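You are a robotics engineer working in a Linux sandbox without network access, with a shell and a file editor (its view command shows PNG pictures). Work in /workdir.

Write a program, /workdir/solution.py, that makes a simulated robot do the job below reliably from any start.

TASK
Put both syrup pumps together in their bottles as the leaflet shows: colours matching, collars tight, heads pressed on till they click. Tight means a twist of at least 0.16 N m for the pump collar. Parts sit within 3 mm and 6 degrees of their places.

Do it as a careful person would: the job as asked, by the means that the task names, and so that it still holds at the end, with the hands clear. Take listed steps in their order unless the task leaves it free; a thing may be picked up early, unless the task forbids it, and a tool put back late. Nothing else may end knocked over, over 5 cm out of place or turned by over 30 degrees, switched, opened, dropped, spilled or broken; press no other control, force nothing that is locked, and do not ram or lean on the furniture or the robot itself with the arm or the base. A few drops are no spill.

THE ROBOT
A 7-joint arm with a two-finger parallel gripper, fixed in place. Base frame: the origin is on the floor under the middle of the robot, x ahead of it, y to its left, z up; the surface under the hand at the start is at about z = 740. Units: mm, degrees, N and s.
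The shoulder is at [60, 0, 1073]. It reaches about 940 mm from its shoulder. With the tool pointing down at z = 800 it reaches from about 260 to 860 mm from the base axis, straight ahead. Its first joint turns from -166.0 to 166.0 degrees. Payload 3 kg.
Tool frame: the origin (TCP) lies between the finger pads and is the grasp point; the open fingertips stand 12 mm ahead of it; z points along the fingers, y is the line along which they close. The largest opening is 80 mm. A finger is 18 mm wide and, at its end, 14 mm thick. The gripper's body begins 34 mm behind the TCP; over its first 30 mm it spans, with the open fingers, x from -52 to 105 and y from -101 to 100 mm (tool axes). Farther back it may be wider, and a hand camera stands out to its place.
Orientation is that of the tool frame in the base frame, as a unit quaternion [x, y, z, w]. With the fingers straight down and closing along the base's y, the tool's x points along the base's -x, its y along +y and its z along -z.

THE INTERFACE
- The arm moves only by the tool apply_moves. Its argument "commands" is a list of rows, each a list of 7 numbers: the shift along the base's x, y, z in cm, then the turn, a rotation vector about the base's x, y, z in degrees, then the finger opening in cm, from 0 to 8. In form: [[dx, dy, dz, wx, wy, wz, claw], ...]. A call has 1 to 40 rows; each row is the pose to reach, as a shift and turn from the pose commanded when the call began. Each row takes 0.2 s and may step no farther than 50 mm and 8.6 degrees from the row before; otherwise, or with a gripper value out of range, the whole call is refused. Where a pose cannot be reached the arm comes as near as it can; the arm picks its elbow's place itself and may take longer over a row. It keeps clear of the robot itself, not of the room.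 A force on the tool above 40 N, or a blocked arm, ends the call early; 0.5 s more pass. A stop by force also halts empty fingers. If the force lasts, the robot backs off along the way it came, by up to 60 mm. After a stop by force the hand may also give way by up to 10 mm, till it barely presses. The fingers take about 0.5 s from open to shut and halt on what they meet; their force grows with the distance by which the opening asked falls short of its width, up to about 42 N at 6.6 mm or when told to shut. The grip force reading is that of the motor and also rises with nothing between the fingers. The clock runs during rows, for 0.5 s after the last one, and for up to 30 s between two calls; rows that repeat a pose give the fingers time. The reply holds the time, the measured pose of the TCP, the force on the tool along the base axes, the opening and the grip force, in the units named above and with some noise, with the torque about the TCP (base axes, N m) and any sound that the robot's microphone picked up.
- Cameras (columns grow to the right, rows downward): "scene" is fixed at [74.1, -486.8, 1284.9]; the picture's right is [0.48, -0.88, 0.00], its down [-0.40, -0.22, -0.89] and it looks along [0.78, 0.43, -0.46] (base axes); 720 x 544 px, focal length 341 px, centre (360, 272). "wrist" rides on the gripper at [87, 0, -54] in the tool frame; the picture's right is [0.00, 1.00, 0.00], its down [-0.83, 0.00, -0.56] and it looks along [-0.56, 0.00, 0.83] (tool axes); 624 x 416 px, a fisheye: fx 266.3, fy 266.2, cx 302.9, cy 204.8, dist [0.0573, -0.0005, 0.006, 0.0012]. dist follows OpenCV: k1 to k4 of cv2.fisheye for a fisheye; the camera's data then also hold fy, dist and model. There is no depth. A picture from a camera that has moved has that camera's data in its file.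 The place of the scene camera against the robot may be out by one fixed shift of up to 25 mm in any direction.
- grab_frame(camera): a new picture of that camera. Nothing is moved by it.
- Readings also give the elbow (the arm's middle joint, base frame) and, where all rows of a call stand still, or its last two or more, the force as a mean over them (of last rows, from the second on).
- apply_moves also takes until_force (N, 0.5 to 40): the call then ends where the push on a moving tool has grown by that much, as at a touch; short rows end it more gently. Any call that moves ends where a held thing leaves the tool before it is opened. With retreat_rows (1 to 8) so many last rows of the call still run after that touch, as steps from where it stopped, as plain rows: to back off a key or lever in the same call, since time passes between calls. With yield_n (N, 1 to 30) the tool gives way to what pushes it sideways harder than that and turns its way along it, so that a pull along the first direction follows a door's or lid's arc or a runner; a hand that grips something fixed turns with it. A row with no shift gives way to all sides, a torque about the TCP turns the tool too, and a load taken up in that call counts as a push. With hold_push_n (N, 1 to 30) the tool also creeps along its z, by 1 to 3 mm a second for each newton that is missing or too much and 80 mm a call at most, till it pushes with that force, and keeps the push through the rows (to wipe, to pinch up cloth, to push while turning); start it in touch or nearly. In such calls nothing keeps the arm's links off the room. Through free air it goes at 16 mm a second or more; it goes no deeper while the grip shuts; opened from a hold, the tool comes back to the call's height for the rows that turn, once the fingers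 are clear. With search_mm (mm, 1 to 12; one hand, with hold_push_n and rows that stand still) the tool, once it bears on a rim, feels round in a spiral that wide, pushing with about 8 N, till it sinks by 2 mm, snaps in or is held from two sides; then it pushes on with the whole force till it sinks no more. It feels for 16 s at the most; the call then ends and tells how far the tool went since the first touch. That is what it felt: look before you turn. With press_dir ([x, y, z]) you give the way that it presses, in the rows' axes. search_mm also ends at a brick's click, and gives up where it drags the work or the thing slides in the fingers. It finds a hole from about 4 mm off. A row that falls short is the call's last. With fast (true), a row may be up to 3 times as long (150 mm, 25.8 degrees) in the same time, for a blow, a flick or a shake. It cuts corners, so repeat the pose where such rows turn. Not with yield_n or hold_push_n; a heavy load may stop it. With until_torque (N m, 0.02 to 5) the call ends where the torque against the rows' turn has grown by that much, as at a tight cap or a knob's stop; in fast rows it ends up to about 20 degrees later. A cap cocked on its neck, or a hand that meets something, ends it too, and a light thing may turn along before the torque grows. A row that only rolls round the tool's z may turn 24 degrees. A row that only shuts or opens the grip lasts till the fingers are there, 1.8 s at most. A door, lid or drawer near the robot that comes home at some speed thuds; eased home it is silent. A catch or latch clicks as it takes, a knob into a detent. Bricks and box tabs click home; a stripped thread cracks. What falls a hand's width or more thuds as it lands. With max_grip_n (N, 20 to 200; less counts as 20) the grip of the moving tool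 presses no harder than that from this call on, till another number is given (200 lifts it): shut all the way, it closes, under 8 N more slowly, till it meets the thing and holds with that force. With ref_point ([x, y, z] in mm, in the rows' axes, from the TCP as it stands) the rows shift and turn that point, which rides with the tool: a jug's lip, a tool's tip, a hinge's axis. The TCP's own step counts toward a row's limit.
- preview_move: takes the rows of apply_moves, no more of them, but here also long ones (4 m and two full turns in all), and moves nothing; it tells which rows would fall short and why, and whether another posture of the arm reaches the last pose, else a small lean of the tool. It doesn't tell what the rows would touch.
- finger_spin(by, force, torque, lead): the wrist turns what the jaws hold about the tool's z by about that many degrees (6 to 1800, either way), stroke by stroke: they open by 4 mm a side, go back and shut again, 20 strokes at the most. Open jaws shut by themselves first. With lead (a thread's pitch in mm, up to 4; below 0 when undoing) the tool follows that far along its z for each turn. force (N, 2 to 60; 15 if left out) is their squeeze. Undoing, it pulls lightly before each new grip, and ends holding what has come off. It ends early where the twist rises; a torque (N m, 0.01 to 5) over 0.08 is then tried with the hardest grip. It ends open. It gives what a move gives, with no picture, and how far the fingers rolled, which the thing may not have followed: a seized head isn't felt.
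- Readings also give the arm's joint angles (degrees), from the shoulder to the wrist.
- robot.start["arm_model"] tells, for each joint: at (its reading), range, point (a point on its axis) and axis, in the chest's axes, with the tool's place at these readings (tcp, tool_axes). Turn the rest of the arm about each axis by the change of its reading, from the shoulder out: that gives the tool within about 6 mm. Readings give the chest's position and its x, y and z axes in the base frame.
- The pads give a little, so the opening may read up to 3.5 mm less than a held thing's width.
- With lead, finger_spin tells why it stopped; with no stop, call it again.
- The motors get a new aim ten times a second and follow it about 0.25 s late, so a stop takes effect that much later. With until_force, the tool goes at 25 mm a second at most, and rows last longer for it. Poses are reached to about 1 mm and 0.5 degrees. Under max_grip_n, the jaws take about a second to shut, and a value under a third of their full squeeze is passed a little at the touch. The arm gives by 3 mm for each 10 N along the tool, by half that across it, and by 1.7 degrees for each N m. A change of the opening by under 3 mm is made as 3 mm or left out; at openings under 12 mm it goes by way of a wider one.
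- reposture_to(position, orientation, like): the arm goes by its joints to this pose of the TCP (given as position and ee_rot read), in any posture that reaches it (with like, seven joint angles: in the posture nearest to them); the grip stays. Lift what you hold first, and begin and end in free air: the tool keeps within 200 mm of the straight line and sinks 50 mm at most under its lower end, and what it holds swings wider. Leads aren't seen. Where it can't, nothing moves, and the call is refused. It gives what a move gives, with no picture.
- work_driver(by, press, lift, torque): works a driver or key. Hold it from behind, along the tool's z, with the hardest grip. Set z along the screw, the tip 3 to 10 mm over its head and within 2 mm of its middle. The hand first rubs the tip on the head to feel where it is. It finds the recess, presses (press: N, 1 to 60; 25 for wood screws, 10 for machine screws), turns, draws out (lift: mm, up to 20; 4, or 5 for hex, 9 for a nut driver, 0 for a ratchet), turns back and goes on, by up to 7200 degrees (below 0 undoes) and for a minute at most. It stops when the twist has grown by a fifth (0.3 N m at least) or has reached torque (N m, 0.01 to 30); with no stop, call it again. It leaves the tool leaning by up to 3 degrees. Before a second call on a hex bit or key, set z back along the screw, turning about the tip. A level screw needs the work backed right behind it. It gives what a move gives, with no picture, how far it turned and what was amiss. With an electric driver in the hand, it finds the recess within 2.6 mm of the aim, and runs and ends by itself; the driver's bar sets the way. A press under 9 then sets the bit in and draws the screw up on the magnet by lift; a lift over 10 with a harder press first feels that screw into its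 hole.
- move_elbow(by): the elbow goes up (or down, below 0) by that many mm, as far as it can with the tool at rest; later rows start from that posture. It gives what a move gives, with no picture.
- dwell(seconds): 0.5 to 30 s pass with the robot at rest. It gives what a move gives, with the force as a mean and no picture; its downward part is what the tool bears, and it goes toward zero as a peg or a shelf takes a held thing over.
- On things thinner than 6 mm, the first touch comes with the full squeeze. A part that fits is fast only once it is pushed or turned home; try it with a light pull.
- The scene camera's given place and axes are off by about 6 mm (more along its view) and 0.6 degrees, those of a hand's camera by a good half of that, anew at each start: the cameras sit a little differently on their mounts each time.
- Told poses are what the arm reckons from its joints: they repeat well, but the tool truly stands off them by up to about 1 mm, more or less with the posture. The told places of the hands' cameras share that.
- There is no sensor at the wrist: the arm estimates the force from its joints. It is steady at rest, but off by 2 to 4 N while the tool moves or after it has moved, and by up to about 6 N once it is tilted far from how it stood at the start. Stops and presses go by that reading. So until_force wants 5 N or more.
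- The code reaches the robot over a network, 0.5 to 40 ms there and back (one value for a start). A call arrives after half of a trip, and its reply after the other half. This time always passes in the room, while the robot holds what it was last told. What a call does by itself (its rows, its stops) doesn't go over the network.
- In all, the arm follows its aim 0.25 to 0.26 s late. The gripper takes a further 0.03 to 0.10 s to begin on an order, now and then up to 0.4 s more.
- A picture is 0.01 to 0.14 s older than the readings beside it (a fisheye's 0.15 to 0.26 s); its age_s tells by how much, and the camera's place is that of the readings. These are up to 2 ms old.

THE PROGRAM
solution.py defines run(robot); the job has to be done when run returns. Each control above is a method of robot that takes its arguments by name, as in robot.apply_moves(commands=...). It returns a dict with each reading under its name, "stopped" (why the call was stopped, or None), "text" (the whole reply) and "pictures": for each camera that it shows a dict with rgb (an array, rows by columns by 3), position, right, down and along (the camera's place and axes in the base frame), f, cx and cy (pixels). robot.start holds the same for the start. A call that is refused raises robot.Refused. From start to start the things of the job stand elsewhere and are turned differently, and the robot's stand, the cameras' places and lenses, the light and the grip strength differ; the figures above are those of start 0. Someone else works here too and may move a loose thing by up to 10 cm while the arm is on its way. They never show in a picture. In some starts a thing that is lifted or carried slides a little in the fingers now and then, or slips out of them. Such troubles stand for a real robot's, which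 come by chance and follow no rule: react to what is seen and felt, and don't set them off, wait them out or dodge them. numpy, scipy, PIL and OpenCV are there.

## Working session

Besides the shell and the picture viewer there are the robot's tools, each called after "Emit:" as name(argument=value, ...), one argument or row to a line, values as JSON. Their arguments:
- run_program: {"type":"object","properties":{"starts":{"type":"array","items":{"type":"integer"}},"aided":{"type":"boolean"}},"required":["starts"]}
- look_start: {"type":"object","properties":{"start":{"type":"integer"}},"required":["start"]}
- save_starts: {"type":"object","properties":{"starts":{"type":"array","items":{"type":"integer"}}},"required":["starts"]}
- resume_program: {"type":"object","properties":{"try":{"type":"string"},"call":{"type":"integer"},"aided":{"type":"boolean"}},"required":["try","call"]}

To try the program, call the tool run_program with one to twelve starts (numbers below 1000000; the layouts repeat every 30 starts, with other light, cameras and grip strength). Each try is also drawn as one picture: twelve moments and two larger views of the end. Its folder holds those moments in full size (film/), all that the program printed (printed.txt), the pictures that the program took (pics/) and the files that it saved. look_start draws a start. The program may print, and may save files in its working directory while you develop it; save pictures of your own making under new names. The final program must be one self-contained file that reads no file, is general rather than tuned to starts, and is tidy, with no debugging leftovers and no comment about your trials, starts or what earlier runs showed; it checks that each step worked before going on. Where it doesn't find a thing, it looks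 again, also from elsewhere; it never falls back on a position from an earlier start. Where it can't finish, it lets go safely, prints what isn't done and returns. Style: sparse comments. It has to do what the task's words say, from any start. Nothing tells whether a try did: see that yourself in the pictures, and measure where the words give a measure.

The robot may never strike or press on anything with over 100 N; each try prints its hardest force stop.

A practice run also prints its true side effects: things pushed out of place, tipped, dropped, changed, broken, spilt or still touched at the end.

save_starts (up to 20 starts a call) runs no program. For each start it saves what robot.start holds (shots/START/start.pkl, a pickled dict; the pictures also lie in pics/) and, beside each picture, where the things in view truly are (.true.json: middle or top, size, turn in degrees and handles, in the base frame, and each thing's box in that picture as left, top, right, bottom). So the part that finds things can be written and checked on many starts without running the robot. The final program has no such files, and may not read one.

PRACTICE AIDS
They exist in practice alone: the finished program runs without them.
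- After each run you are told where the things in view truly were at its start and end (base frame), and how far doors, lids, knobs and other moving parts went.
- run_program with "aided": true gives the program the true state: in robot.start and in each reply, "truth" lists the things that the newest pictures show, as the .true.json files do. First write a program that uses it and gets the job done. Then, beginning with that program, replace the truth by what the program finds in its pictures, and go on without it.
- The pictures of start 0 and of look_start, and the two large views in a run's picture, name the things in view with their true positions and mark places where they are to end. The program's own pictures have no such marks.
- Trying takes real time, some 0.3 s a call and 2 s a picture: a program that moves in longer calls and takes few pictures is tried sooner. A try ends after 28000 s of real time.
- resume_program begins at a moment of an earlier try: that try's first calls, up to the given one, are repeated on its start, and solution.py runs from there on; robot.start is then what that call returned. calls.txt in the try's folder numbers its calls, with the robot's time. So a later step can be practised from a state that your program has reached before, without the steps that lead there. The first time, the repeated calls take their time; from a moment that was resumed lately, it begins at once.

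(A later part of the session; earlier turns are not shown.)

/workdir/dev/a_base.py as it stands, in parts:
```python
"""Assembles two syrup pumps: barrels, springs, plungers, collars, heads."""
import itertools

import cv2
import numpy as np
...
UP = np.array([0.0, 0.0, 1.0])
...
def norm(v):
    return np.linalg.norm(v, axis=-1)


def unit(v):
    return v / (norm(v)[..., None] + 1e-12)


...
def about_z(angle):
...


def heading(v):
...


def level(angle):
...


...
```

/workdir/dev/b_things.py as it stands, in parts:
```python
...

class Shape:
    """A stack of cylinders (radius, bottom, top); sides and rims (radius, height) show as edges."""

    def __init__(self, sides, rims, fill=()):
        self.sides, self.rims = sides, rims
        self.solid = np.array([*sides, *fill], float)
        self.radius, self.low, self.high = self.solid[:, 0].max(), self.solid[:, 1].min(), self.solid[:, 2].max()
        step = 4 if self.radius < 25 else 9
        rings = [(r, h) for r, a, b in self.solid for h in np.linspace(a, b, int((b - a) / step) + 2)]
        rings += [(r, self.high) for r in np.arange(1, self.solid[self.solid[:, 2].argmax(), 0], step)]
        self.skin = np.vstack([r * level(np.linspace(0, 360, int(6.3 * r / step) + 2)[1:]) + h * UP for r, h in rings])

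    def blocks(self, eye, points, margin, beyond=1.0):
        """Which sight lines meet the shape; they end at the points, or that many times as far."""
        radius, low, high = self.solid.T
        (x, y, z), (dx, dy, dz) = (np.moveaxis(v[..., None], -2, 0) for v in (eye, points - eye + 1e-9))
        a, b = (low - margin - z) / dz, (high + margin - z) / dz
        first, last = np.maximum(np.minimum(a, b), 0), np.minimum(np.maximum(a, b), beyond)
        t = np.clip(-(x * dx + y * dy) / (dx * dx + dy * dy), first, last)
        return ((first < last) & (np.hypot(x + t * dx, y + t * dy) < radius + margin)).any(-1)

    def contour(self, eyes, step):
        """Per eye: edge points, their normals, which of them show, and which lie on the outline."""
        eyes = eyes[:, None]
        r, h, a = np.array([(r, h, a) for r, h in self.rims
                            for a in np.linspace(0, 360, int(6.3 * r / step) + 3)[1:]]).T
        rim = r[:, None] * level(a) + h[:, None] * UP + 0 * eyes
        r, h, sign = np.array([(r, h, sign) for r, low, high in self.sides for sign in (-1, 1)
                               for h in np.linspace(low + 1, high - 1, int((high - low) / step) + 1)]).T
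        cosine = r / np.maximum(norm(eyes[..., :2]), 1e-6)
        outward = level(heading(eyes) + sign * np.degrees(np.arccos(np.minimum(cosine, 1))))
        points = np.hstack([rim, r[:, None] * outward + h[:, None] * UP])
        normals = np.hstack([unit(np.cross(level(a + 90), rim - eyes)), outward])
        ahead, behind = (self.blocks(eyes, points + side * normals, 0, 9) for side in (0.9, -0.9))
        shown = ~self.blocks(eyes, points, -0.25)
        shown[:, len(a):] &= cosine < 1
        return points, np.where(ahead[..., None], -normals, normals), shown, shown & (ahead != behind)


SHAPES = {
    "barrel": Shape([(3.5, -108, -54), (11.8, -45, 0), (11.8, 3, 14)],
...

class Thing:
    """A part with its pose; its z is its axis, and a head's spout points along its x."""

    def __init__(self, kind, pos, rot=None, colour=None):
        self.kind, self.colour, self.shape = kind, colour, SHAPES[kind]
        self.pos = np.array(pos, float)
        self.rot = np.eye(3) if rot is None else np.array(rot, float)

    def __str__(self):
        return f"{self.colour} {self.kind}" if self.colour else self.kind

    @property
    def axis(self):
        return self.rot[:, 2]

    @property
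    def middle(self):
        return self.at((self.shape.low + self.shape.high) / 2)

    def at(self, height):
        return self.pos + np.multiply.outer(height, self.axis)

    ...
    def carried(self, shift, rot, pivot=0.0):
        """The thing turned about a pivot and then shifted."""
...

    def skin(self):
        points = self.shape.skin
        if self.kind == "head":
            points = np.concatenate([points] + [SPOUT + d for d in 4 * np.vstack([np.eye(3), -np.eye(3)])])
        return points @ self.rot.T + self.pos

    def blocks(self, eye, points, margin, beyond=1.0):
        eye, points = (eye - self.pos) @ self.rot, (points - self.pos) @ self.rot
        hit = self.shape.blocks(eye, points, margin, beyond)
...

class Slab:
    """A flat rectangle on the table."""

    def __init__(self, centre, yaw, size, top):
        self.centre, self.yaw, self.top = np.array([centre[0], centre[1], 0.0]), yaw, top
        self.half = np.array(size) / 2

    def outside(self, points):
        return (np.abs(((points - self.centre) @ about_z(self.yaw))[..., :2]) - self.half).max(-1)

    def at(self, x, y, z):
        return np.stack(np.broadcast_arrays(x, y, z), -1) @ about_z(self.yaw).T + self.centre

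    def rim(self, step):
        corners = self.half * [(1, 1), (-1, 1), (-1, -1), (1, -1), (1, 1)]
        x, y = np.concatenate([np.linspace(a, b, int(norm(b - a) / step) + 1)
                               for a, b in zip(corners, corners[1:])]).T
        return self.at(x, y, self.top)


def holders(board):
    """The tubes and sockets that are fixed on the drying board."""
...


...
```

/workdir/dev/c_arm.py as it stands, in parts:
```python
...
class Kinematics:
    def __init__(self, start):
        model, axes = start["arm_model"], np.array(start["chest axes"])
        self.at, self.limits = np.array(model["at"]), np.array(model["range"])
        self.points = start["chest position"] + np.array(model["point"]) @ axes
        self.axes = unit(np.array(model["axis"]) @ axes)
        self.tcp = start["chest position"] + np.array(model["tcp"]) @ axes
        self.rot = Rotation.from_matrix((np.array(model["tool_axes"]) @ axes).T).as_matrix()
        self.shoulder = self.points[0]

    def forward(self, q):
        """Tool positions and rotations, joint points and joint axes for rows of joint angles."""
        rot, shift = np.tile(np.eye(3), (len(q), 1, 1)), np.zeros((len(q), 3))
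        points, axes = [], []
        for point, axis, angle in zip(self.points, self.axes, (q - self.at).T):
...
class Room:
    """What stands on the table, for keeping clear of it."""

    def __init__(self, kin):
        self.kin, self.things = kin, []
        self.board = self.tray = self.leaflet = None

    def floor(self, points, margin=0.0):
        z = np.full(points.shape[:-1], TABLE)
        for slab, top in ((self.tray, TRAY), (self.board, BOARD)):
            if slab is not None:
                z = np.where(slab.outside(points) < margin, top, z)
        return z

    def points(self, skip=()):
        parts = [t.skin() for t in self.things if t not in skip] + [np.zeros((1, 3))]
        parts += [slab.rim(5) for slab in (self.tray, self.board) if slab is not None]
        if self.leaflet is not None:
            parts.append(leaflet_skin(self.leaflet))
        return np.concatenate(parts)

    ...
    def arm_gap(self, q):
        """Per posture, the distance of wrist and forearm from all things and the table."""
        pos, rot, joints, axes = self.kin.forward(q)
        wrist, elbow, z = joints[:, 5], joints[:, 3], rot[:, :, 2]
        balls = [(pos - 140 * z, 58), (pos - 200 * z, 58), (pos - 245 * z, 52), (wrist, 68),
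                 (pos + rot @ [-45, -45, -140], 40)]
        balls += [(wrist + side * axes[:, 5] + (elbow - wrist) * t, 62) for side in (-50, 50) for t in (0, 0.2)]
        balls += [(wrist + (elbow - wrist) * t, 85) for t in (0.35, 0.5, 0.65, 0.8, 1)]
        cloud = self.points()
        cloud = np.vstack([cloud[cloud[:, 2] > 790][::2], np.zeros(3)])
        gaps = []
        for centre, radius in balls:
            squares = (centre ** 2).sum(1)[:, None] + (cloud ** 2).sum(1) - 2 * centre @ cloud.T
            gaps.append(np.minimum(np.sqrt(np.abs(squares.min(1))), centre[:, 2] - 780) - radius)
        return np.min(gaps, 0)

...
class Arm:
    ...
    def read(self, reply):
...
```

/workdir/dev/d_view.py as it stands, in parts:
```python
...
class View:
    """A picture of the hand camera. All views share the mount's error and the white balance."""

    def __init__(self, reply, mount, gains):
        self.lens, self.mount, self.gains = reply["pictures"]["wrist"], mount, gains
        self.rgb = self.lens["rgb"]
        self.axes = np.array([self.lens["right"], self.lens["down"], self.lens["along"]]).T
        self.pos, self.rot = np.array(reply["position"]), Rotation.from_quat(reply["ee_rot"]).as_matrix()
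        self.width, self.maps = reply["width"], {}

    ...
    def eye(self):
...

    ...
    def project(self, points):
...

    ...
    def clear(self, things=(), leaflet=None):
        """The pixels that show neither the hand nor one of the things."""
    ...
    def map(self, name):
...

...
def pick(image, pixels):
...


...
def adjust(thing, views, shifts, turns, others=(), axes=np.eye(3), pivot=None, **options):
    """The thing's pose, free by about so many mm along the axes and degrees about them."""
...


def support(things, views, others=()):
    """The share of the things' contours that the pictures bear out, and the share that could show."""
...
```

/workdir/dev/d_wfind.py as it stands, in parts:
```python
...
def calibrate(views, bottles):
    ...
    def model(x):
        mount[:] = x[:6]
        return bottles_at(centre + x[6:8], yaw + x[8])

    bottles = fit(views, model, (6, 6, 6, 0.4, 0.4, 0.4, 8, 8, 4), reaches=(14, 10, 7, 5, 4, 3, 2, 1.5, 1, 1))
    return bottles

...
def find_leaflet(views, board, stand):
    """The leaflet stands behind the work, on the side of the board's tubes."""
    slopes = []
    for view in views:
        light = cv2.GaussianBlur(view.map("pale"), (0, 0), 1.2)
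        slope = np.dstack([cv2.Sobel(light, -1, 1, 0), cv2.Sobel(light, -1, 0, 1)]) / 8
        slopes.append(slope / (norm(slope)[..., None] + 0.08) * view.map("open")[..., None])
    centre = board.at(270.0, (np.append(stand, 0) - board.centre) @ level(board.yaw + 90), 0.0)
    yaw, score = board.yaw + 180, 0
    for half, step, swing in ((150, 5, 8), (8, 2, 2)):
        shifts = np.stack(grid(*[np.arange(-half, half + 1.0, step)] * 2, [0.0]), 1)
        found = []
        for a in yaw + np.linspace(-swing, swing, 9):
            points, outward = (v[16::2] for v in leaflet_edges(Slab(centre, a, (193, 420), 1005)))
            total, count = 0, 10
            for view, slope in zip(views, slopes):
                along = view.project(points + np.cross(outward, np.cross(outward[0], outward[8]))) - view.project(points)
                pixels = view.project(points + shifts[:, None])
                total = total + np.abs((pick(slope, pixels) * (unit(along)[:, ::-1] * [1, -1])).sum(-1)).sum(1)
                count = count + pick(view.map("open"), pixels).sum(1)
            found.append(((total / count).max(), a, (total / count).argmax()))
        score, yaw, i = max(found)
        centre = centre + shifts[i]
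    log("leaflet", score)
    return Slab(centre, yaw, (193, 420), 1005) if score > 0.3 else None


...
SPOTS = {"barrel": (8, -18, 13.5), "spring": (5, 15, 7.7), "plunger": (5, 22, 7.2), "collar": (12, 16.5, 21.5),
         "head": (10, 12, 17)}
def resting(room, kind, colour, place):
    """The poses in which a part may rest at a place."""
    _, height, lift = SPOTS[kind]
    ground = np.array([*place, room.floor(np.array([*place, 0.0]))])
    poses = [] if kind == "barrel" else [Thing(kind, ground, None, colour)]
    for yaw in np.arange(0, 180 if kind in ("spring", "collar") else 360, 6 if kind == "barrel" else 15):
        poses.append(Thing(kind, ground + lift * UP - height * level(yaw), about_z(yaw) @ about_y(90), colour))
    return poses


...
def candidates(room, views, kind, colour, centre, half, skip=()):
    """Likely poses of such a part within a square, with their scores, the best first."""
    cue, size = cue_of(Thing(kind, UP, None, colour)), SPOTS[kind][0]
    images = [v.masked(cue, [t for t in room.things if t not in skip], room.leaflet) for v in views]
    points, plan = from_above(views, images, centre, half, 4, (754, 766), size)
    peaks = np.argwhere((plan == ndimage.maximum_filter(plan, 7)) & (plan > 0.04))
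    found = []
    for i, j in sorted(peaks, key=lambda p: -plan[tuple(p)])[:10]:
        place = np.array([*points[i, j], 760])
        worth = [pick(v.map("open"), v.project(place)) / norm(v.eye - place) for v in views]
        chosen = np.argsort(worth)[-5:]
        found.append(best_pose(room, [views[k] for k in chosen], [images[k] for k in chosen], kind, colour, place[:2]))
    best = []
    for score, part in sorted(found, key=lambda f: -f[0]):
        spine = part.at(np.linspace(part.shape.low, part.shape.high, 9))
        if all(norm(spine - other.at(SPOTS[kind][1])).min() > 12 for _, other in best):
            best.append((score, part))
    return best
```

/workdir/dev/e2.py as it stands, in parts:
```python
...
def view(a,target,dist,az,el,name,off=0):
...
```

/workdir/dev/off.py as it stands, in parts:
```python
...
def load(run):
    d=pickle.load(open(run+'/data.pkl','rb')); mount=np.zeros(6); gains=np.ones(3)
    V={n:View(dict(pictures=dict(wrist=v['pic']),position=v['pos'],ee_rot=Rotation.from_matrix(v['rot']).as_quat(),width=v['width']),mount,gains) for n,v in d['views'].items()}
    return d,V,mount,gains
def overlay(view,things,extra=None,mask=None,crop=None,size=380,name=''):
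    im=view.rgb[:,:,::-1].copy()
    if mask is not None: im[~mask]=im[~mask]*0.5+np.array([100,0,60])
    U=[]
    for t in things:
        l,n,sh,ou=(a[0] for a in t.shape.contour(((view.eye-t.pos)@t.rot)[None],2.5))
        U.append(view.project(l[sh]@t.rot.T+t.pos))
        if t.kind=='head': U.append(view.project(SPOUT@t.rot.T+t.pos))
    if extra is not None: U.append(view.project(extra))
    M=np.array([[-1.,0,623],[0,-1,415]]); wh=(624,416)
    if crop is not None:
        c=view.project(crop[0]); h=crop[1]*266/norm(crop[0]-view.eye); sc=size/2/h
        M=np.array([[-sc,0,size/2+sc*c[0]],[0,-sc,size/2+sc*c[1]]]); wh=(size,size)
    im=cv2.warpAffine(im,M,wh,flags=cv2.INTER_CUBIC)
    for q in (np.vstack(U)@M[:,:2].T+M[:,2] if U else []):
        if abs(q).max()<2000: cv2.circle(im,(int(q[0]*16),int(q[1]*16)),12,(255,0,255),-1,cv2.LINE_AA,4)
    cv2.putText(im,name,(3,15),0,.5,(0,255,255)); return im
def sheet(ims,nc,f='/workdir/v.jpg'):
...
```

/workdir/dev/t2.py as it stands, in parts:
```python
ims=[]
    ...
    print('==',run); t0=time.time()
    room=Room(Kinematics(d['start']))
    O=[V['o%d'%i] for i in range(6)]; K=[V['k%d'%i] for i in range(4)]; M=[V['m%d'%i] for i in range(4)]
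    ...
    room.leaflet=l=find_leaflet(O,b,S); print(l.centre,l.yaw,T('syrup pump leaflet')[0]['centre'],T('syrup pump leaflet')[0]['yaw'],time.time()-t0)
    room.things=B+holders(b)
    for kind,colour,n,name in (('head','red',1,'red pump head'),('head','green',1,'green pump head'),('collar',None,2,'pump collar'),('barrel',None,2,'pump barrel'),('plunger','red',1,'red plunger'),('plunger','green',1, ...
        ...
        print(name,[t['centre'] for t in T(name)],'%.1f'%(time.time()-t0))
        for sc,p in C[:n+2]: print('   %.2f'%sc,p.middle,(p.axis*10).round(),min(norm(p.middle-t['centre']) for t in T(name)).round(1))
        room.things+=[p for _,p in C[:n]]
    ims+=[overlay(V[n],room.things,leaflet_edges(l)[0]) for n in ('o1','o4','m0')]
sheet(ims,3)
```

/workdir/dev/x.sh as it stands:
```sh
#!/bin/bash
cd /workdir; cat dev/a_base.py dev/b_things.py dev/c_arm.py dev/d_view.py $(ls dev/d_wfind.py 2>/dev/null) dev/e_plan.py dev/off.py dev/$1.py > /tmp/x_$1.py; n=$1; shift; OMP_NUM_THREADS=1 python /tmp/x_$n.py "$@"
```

View /workdir/v.jpg

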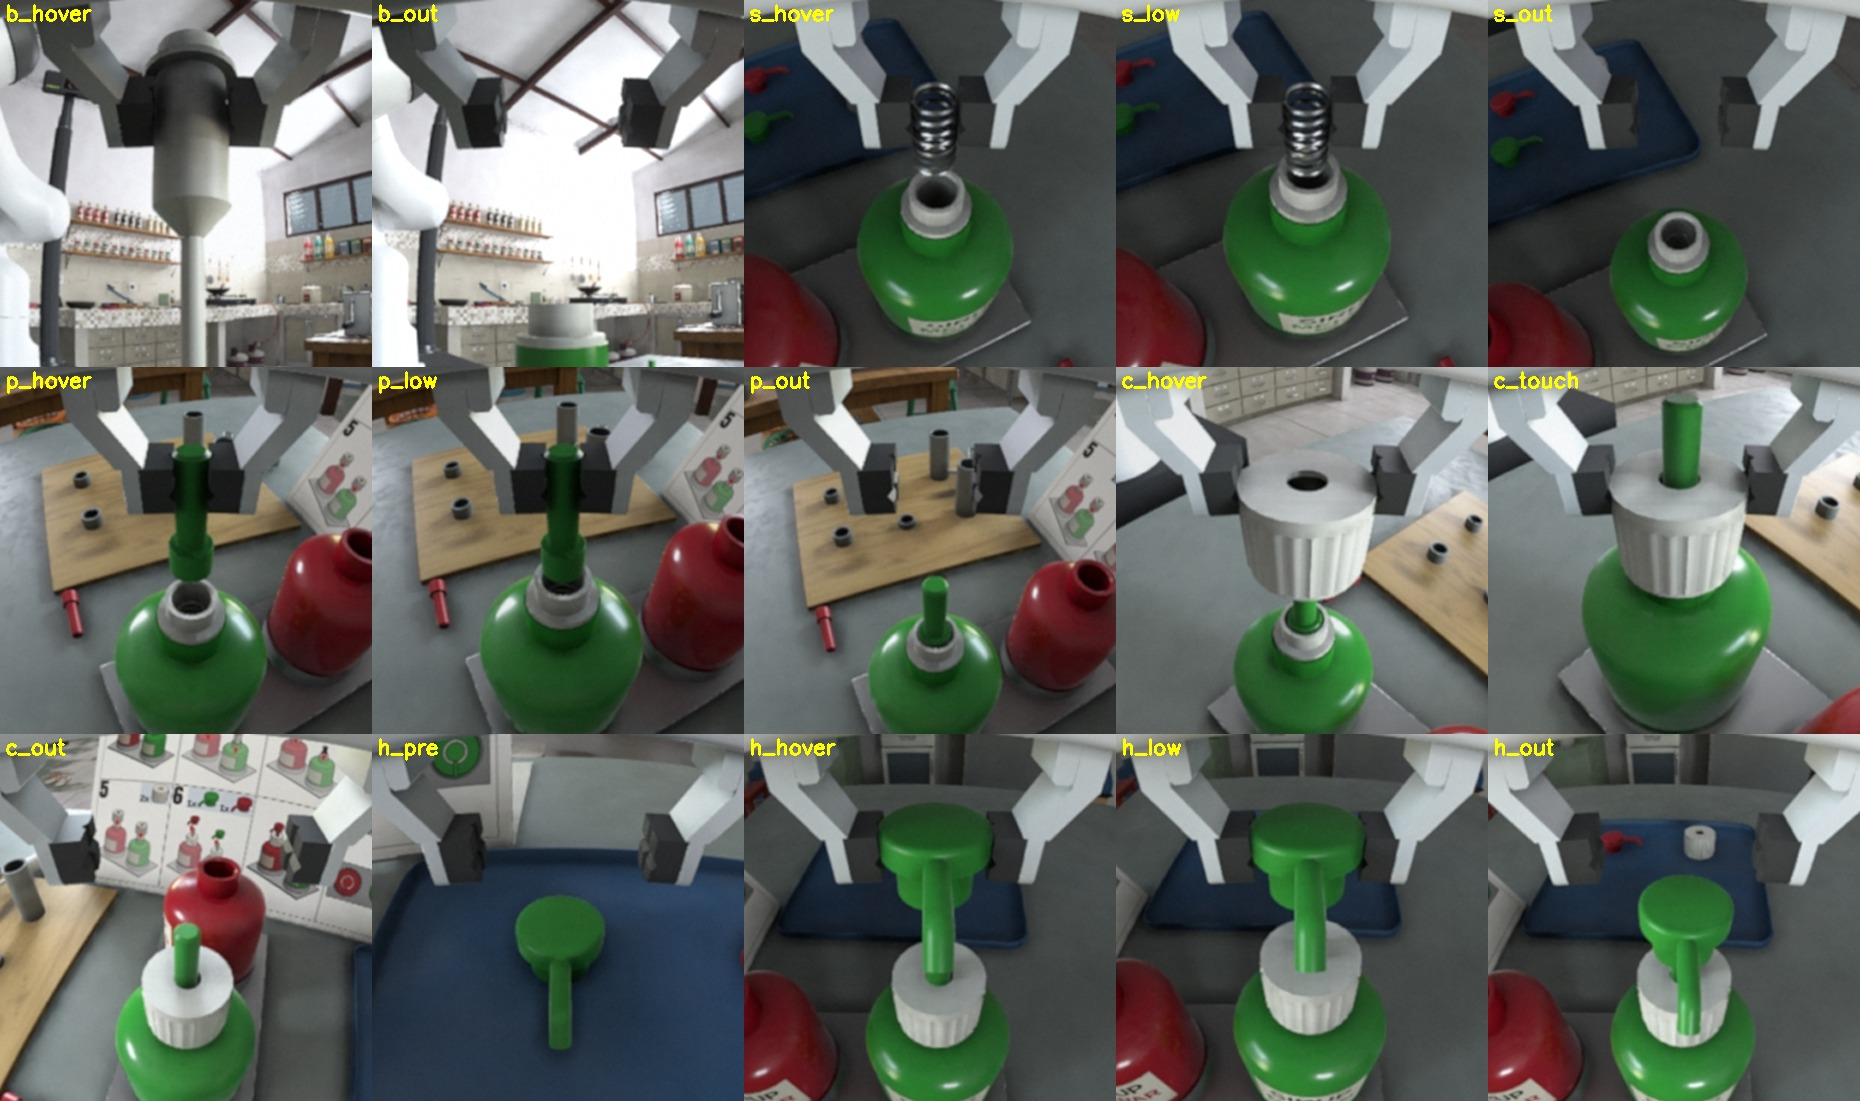

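```bash
cd /workdir && python - <<'E'
s=open('dev/a_base.py').read()
s=s.replace("import itertools\n","import itertools\nimport time\n")
open('dev/a_base.py','w').write(s)

s=open('dev/b_things.py').read()
a=s.index('class Shape'); b=s.index('class Thing')
s=s[:a]+'''class Shape:
    """A stack of cylinders (radius, bottom, top); sides and rims (radius, height) show as edges."""

    def __init__(self, sides, rims, fill=(), spout=None):
        self.sides, self.rims, self.spout = sides, rims, spout
        self.solid = np.array([*sides, *fill], float)
        self.radius, self.low, self.high = self.solid[:, 0].max(), self.solid[:, 1].min(), self.solid[:, 2].max()
        step = 4 if self.radius < 25 else 9
        rings = [(r, h) for r, a, b in self.solid for h in np.linspace(a, b, int((b - a) / step) + 2)]
        rings += [(r, self.high) for r in np.arange(1, self.solid[self.solid[:, 2].argmax(), 0], step)]
        self.skin = np.vstack([r * level(np.linspace(0, 360, int(6.3 * r / step) + 2)[1:]) + h * UP for r, h in rings])
        if spout is not None:
            self.skin = np.vstack([self.skin] + [spout + d for d in SPOUT_RADIUS * np.vstack([np.eye(3), -np.eye(3)])])

    def blocks(self, eye, points, margin, beyond=1.0):
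        """Which sight lines meet the shape; they end at the points, or that many times as far."""
        radius, low, high = self.solid.T
        (x, y, z), (dx, dy, dz) = (np.moveaxis(v[..., None], -2, 0) for v in (eye, points - eye + 1e-9))
        a, b = (low - margin - z) / dz, (high + margin - z) / dz
        first, last = np.maximum(np.minimum(a, b), 0), np.minimum(np.maximum(a, b), beyond)
        t = np.clip(-(x * dx + y * dy) / (dx * dx + dy * dy), first, last)
        hit = ((first < last) & (np.hypot(x + t * dx, y + t * dy) < radius + margin)).any(-1)
        if self.spout is not None:
            sight, beads = (points - eye)[..., None, :], self.spout - eye[..., None, :]
            t = np.minimum((sight * beads).sum(-1) / (sight * sight).sum(-1), beyond)
            hit |= (norm(beads - t[..., None] * sight) < SPOUT_RADIUS + margin).any(-1)
        return hit

    def contour(self, eyes, step):
        """Per eye: edge points, their normals, which of them show, and which lie on the outline."""
        eyes = eyes[:, None]
        r, h, sign = np.array([(r, h, sign) for r, low, high in self.sides for sign in (-1, 1)
                               for h in np.linspace(low + 1, high - 1, int((high - low) / step) + 1)]).T
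        cosine = r / np.maximum(norm(eyes[..., :2]), 1e-6)
        normals = [level(heading(eyes) + sign * np.degrees(np.arccos(np.minimum(cosine, 1))))]
        points = [r[:, None] * normals[0] + h[:, None] * UP]
        for r, h in self.rims:
            a = np.linspace(0, 360, int(6.3 * r / step) + 3)[1:]
            points.append(r * level(a) + h * UP + 0 * eyes)
            normals.append(unit(np.cross(level(a + 90), points[-1] - eyes)))
        for sign in (-1, 1) if self.spout is not None else ():
            normals.append(sign * unit(np.cross(np.gradient(self.spout, axis=0), self.spout - eyes)))
            points.append(self.spout + SPOUT_RADIUS * normals[-1])
        points, normals = np.hstack(points), np.hstack(normals)
        ahead, behind = (self.blocks(eyes, points + side * normals, 0, 9) for side in (0.9, -0.9))
        shown = ~self.blocks(eyes, points, -0.25)
        shown[:, :cosine.shape[1]] &= cosine < 1
        return points, np.where(ahead[..., None], -normals, normals), shown, shown & (ahead != behind)


SPOUT_RADIUS = 4.0
SPOUT = np.array([(x, 0, np.interp(x, (34, 44), (17, 13))) for x in np.arange(19, 44.1, 2.5)])
SHAPES = {
    "barrel": Shape([(3.5, -108, -54), (11.8, -45, 0), (11.8, 3, 14)],
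                    [(3.5, -108), (16, 0), (16, 3), (11.8, 14), (9.3, 14)], [(16, 0, 3), (7.5, -51, -45)]),
    "spring": Shape([(7.7, 0, 30)], [(7.7, 0), (7.7, 30)]),
    "plunger": Shape([(8.2, 0, 14), (5.5, 14, 49.5)], [(8.2, 0), (8.2, 14), (5.5, 49.5)]),
    "collar": Shape([(21.5, 0, 33)], [(21.5, 0), (21.5, 33), (6.2, 33)]),
    "head": Shape([(13, 0, 13), (17, 13, 24)], [(13, 0), (17, 13), (17, 24)], spout=SPOUT),
    "bottle": Shape([(44.3, -112, -48), (17, -21, 0)], [(17, 0), (13, 0)],
                    [(44.3, -122, -112), (40, -48, -36), (30, -36, -27)]),
    "tube": Shape([(15.5, 0, 75)], [(15.5, 0), (15.5, 75), (12, 75)]),
    "cup": Shape([(11.5, 0, 12)], [(11.5, 0), (11.5, 12), (8.3, 12)]),
    "socket": Shape([(11.8, 0, 17)], [(11.8, 0), (11.8, 17), (8.7, 17)]),
}


'''+s[b:]
a=s.index('    def skin(self):'); b=s.index('class Slab')
s=s[:a]+'''    def skin(self):
        return self.shape.skin @ self.rot.T + self.pos

    def blocks(self, eye, points, margin, beyond=1.0):
        return self.shape.blocks((eye - self.pos) @ self.rot, (points - self.pos) @ self.rot, margin, beyond)


'''+s[b:]
open('dev/b_things.py','w').write(s)

s=open('dev/c_arm.py').read()
a=s.index('    def __init__(self, kin):\n        self.kin, self.things'); b=s.index('    def floor(')
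s=s[:a]+'''    def __init__(self, start):
        self.kin, self.lens = Kinematics(start), np.array(start["pictures"]["scene"]["position"])
        self.board = self.tray = self.leaflet = None
        self.stacks, self.holders, self.loose = {}, [], []

    @property
    def things(self):
        return [t for stack in self.stacks.values() for t in stack] + self.holders + self.loose

    def besides(self, *things):
        return [t for t in self.things if t not in things]

'''+s[b:]
s=s.replace("parts = [t.skin() for t in self.things if t not in skip] + [np.zeros((1, 3))]","parts = [t.skin() for t in self.besides(*skip)] + [self.lens + 25 * np.vstack([np.eye(3), -np.eye(3)])]")
s=s.replace("cloud = np.vstack([cloud[cloud[:, 2] > 790][::2], np.zeros(3)])","cloud = cloud[cloud[:, 2] > 790][::2]")
open('dev/c_arm.py','w').write(s)

s=open('dev/d_view.py').read()
a=s.index('    def __init__(self, reply, mount, gains):'); b=s.index('    @property\n    def eye')
s=s[:a]+'''    def __init__(self, picture, pos, rot, width, mount, gains):
        self.lens, self.rgb, self.mount, self.gains = picture, picture["rgb"], mount, gains
        self.axes = np.array([picture["right"], picture["down"], picture["along"]]).T
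        self.pos, self.rot, self.width, self.maps = pos, rot, width, {}

'''+s[b:]
open('dev/d_view.py','w').write(s)

s=open('dev/d_wfind.py').read()
s=s.replace('''    poses = [] if kind == "barrel" else [Thing(kind, ground, None, colour)]
''','''    poses = [Thing(kind, ground, about_z(yaw), colour)
             for yaw in {"barrel": [], "head": np.arange(0, 360, 10.0)}.get(kind, [0.0])]
''')
s=s.replace("[t for t in room.things if t not in skip]","room.besides(*skip)")
s=s.replace('''    return bottles


def find_slab''','''    for view in views:
        view.maps.clear()
    return bottles


def find_slab''')
s+='''def settle(room, part, views, others):
    """The exact pose of a part that rests on the table."""
    if abs(part.axis[2]) < 0.95:
        return adjust(part, views, (5, 5, 3), (5, 5, 5), others, pivot=part.at(SPOTS[part.kind][1]))
    spin = (0, 0, 8 * (part.kind == "head"))
    part = adjust(part, views, (5, 5, 4 * (len(views) > 1)), spin, others)
    bottom = part.skin()[:, 2].min()
    floors = room.floor(part.pos + 8 * level(np.arange(0, 360, 45.0)))
    drop = (floors - bottom)[np.abs(floors - bottom).argmin()]
    if abs(drop) > 7:
        return part
    return adjust(part.carried(drop * UP, np.eye(3)), views, (3, 3, 0), spin, others, reaches=(3, 2, 1))


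'''
open('dev/d_wfind.py','w').write(s)

s=open('dev/off.py').read()
s=s.replace("View(dict(pictures=dict(wrist=v['pic']),position=v['pos'],ee_rot=Rotation.from_matrix(v['rot']).as_quat(),width=v['width']),mount,gains)","View(v['pic'],v['pos'],v['rot'],v['width'],mount,gains)")
s=s.replace("        if t.kind=='head': U.append(view.project(SPOUT@t.rot.T+t.pos))\n","")
open('dev/off.py','w').write(s)
s=open('dev/t2.py').read()
s=s.replace("Room(Kinematics(d['start']))","Room(d['start'])").replace("room.things=B+holders(b)","room.stacks={b.colour:[b] for b in B}; room.holders=holders(b)")
a=s.index("        for sc,p in C[:n+2]")
s=s[:a]+'''        for sc,p in C[:n+2]:
            vs=sorted(O[3:]+K+M,key=lambda v:-pick(v.map('open'),v.project(p.middle))/norm(v.eye-p.middle))[:5]
            p=settle(room,p,vs,room.things)
            print('   %.2f'%sc,p.middle,(p.axis*10).round(),min(norm(p.middle+(15*p.rot[:,0] if kind=='head' else 0)-t['centre']) for t in T(name)).round(1),'sup %.2f %.2f'%support([p],vs,room.things),'yaw %.0f'%heading(p.rot[:,0]))
            if n>0: room.loose.append(p); n-=1; ims.append(overlay(vs[0],[p],crop=(p.middle,70 if kind=='barrel' else 45),size=180))
sheet(ims,10)
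'''
open('dev/t2.py','w').write(s)
E
dev/x.sh t2 runs/010_start{0,7,17} | grep -v "^slab\|^\[\|^stand\|^(arr\|^board\|^leaf\|^gains\|^[0-9]"
```

```text
== runs/010_start0
red pump head [[555.0, 380.0, 756.0]] 13.7
   0.78 [539.5 381.2 756. ] [ 0.  0. 10.] 1.4 sup 0.55 0.83 yaw 0
   0.26 [ 697.7 -163.1  770.3] [-3.  9.  0.] 561.6 sup 0.29 0.90 yaw 34
   0.17 [ 702.1 -194.5  761. ] [ 0.  0. 10.] 578.7 sup 0.15 0.94 yaw 121
green pump head [[555.0, 280.0, 756.0]] 17.0
   0.76 [539.3 281.4 756. ] [ 0.  0. 10.] 1.6 sup 0.57 0.83 yaw 0
   0.33 [ 772.  -266.7  765.3] [-9. -4. -0.] 588.0 sup 0.29 0.87 yaw 98
pump collar [[670.0, 280.0, 760.0], [670.0, 380.0, 760.0]] 20.0
   0.83 [669.8 280.7 760. ] [ 4.  9. -2.] 0.8 sup 0.33 0.85 yaw -115
   0.65 [669.1 377.6 764.9] [ 2. 10. -1.] 5.5 sup 0.49 0.38 yaw -104
   0.48 [ 550.  -277.2  769.9] [-5.  9.  1.] 570.0 sup 0.24 0.79 yaw 126
   0.42 [377.8 225.6 761.4] [ 0. 10. -2.] 297.2 sup 0.38 0.57 yaw -86
pump barrel [[549.0, -368.0, 761.0], [581.0, -288.0, 761.0]] 29.2
   0.79 [ 547.2 -367.4  760.9] [9. 4. 1.] 1.9 sup 0.70 0.93 yaw 18
   0.72 [ 579.  -288.3  760.4] [-6.  8.  1.] 2.1 sup 0.68 0.72 yaw 125
   0.39 [717.7  41.9 754.6] [ 9.  5. -0.] 357.2 sup 0.22 0.25 yaw -156
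   0.38 [547.3  98.3 752.5] [5. 9. 1.] 387.8 sup 0.18 0.37 yaw 64
red plunger [[687.0, -160.0, 774.0]] 31.7
   0.82 [ 685.  -160.8  773.8] [ 0.  0. 10.] 2.2 sup 0.72 1.00 yaw 0
   0.28 [ 692.4 -182.3  754.2] [-2. 10. -1.] 30.3 sup 0.06 0.56 yaw -79
green plunger [[766.0, -262.0, 774.0]] 33.6
   0.84 [ 764.3 -262.4  773.8] [ 0.  0. 10.] 1.7 sup 0.68 0.89 yaw 0
pump spring [[632.0, -247.0, 764.0], [522.0, -228.0, 764.0]] 36.2
   0.49 [ 631. -248.  764.] [ 0.  0. 10.] 1.4 sup 0.55 0.99 yaw 0
   0.34 [ 528.1 -222.1  755.9] [7. 7. 1.] 11.7 sup 0.43 0.42 yaw 45
   0.31 [758.   11.1 755. ] [ 0.  0. 10.] 287.3 sup 0.41 0.23 yaw 0
   0.22 [ 758.1 -125.4  746. ] [10. -0.  1.] 176.1 sup 0.20 1.00 yaw -4
== runs/010_start7
red pump head [[555.0, 380.0, 756.0]] 12.4
   0.68 [539.9 378.7 756. ] [ 0.  0. 10.] 0.9 sup 0.73 0.36 yaw 1
   0.28 [ 781.6 -167.9  753.7] [-7.  7.  0.] 592.8 sup 0.23 1.00 yaw 132
   0.06 [ 216.7 -493.   752. ] [ 0.  0. 10.] 948.9 sup 0.16 0.54 yaw -79
green pump head [[555.0, 280.0, 756.0]] 15.3
   0.78 [540.3 280.  756. ] [ 0.  0. 10.] 0.3 sup 0.61 0.75 yaw 0
   0.25 [770.3 -95.6 751. ] [ -0. -10.   0.] 433.7 sup 0.20 1.00 yaw -13
pump collar [[670.0, 280.0, 760.0], [670.0, 380.0, 760.0]] 18.0
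   0.87 [670.4 279.2 760.5] [ 0.  0. 10.] 1.1 sup 0.80 1.00 yaw 0
   0.82 [670.6 379.1 760.5] [ 0.  0. 10.] 1.2 sup 0.81 0.86 yaw 0
   0.59 [547.2 -59.9 763.1] [9. 3. 1.] 361.4 sup 0.40 0.49 yaw 23
   0.57 [567.6 142.2 761.9] [-3.  9. -2.] 171.7 sup 0.46 0.19 yaw -78
pump barrel [[662.0, -245.0, 760.0], [536.0, -388.0, 761.0]] 26.5
   0.84 [ 661.5 -246.   759.9] [-9. -5.  1.] 1.1 sup 0.79 0.92 yaw -148
   0.71 [ 535.4 -388.9  760.1] [-6. -8. -1.] 1.4 sup 0.83 0.96 yaw 45
   0.53 [530.6 -29.6 748.9] [ 4. -9. -0.] 252.6 sup 0.27 0.68 yaw 109
   0.49 [592.2 112.2 748.3] [-4.  9.  0.] 364.2 sup 0.23 0.39 yaw 114
red plunger [[769.0, -171.0, 765.0]] 28.3
   0.78 [ 768.6 -171.9  764.8] [ 0.  0. 10.] 1.0 sup 0.64 1.00 yaw 0
   0.09 [ 216.4 -522.6  764.8] [ 0.  0. 10.] 654.9 sup 0.16 0.33 yaw 0
green plunger [[763.0, -101.0, 765.0]] 30.1
   0.90 [ 761.6 -101.9  764.8] [ 0.  0. 10.] 1.6 sup 0.64 1.00 yaw 0
pump spring [[463.0, -239.0, 764.0], [620.0, -348.0, 764.0]] 32.5
   0.46 [ 462.7 -237.8  764. ] [ 0.  0. 10.] 1.3 sup 0.57 0.89 yaw 0
   0.37 [ 618.6 -347.1  764. ] [ 0.  0. 10.] 1.6 sup 0.49 1.00 yaw 0
   0.19 [ 222.2 -520.6  751.6] [ 1. 10.  1.] 370.7 sup 0.25 0.55 yaw 86
   0.18 [529.6 141.8 750.3] [-5.  9. -1.] 386.8 sup 0.33 0.13 yaw -60
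== runs/010_start17
red pump head [[767.0, -17.0, 756.0]] 12.8
   0.67 [756.5  -7.6 756. ] [ 0.  0. 10.] 1.0 sup 0.55 0.83 yaw -44
   0.40 [ 426.5 -599.8  764.4] [ 9. -4. -0.] 675.0 sup 0.24 0.88 yaw 155
   0.20 [  29.1 -901.6  752. ] [ 0.  0. 10.] 1149.6 sup 0.23 0.22 yaw -30
green pump head [[696.0, -88.0, 756.0]] 14.9
   0.64 [686.5 -78.1 756. ] [ 0.  0. 10.] 1.4 sup 0.54 1.00 yaw -44
   0.28 [ 551.2 -506.3  761.4] [10.  2. -1.] 443.1 sup 0.24 0.95 yaw -178
pump collar [[778.0, -169.0, 760.0], [849.0, -99.0, 760.0]] 17.0
   0.84 [ 778.4 -170.4  760.6] [ 9.  5. -2.] 1.6 sup 0.47 0.84 yaw -148
   0.75 [ 846.6 -101.   764.1] [ 9.  5. -1.] 5.2 sup 0.38 0.37 yaw -145
   0.72 [849.1 -99.8 760.5] [ 0.  0. 10.] 1.0 sup 0.55 0.16 yaw 0
   0.50 [ 682.4 -416.1  756.5] [ 0.  0. 10.] 264.9 sup 0.23 0.19 yaw 0
pump barrel [[301.0, -589.0, 761.0], [257.0, -394.0, 754.0]] 23.8
   0.87 [ 300.8 -588.   762.7] [ 9. -5.  1.] 2.0 sup 0.53 0.98 yaw -22
   0.83 [ 256.4 -394.7  754.5] [-5.  9.  0.] 1.1 sup 0.72 0.81 yaw 134
   0.48 [ 681.5 -383.1  747.8] [  3. -10.   0.] 424.7 sup 0.20 0.39 yaw -72
   0.35 [640.5  -4.5 756.1] [-8. -6. -0.] 546.6 sup 0.13 0.86 yaw 30
red plunger [[438.0, -595.0, 774.0]] 25.8
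   0.79 [ 437.5 -594.   773.8] [ 0.  0. 10.] 1.1 sup 0.55 0.92 yaw 0
   0.25 [  47.2 -933.3  747.1] [-4.  9.  0.] 517.6 sup 0.39 0.25 yaw 39
   0.14 [  -2.6 -625.1  764.8] [ 0.  0. 10.] 441.7 sup 0.13 0.71 yaw 0
green plunger [[557.0, -497.0, 774.0]] 27.2
   0.81 [ 555.6 -496.7  773.8] [ 0.  0. 10.] 1.5 sup 0.66 0.97 yaw 0
pump spring [[228.0, -520.0, 764.0], [375.0, -432.0, 764.0]] 28.9
   0.38 [ 226.  -518.4  756.3] [ 0.  0. 10.] 8.1 sup 0.43 0.93 yaw 0
   0.31 [ 186.9 -830.4  747.5] [-6.  8.  1.] 313.6 sup 0.44 0.59 yaw 131
   0.26 [ 374.1 -429.9  764. ] [ 0.  0. 10.] 2.3 sup 0.28 0.88 yaw 0
   0.24 [  -3.4 -629.3  755. ] [ 0.  0. 10.] 256.1 sup 0.21 0.72 yaw 0
```

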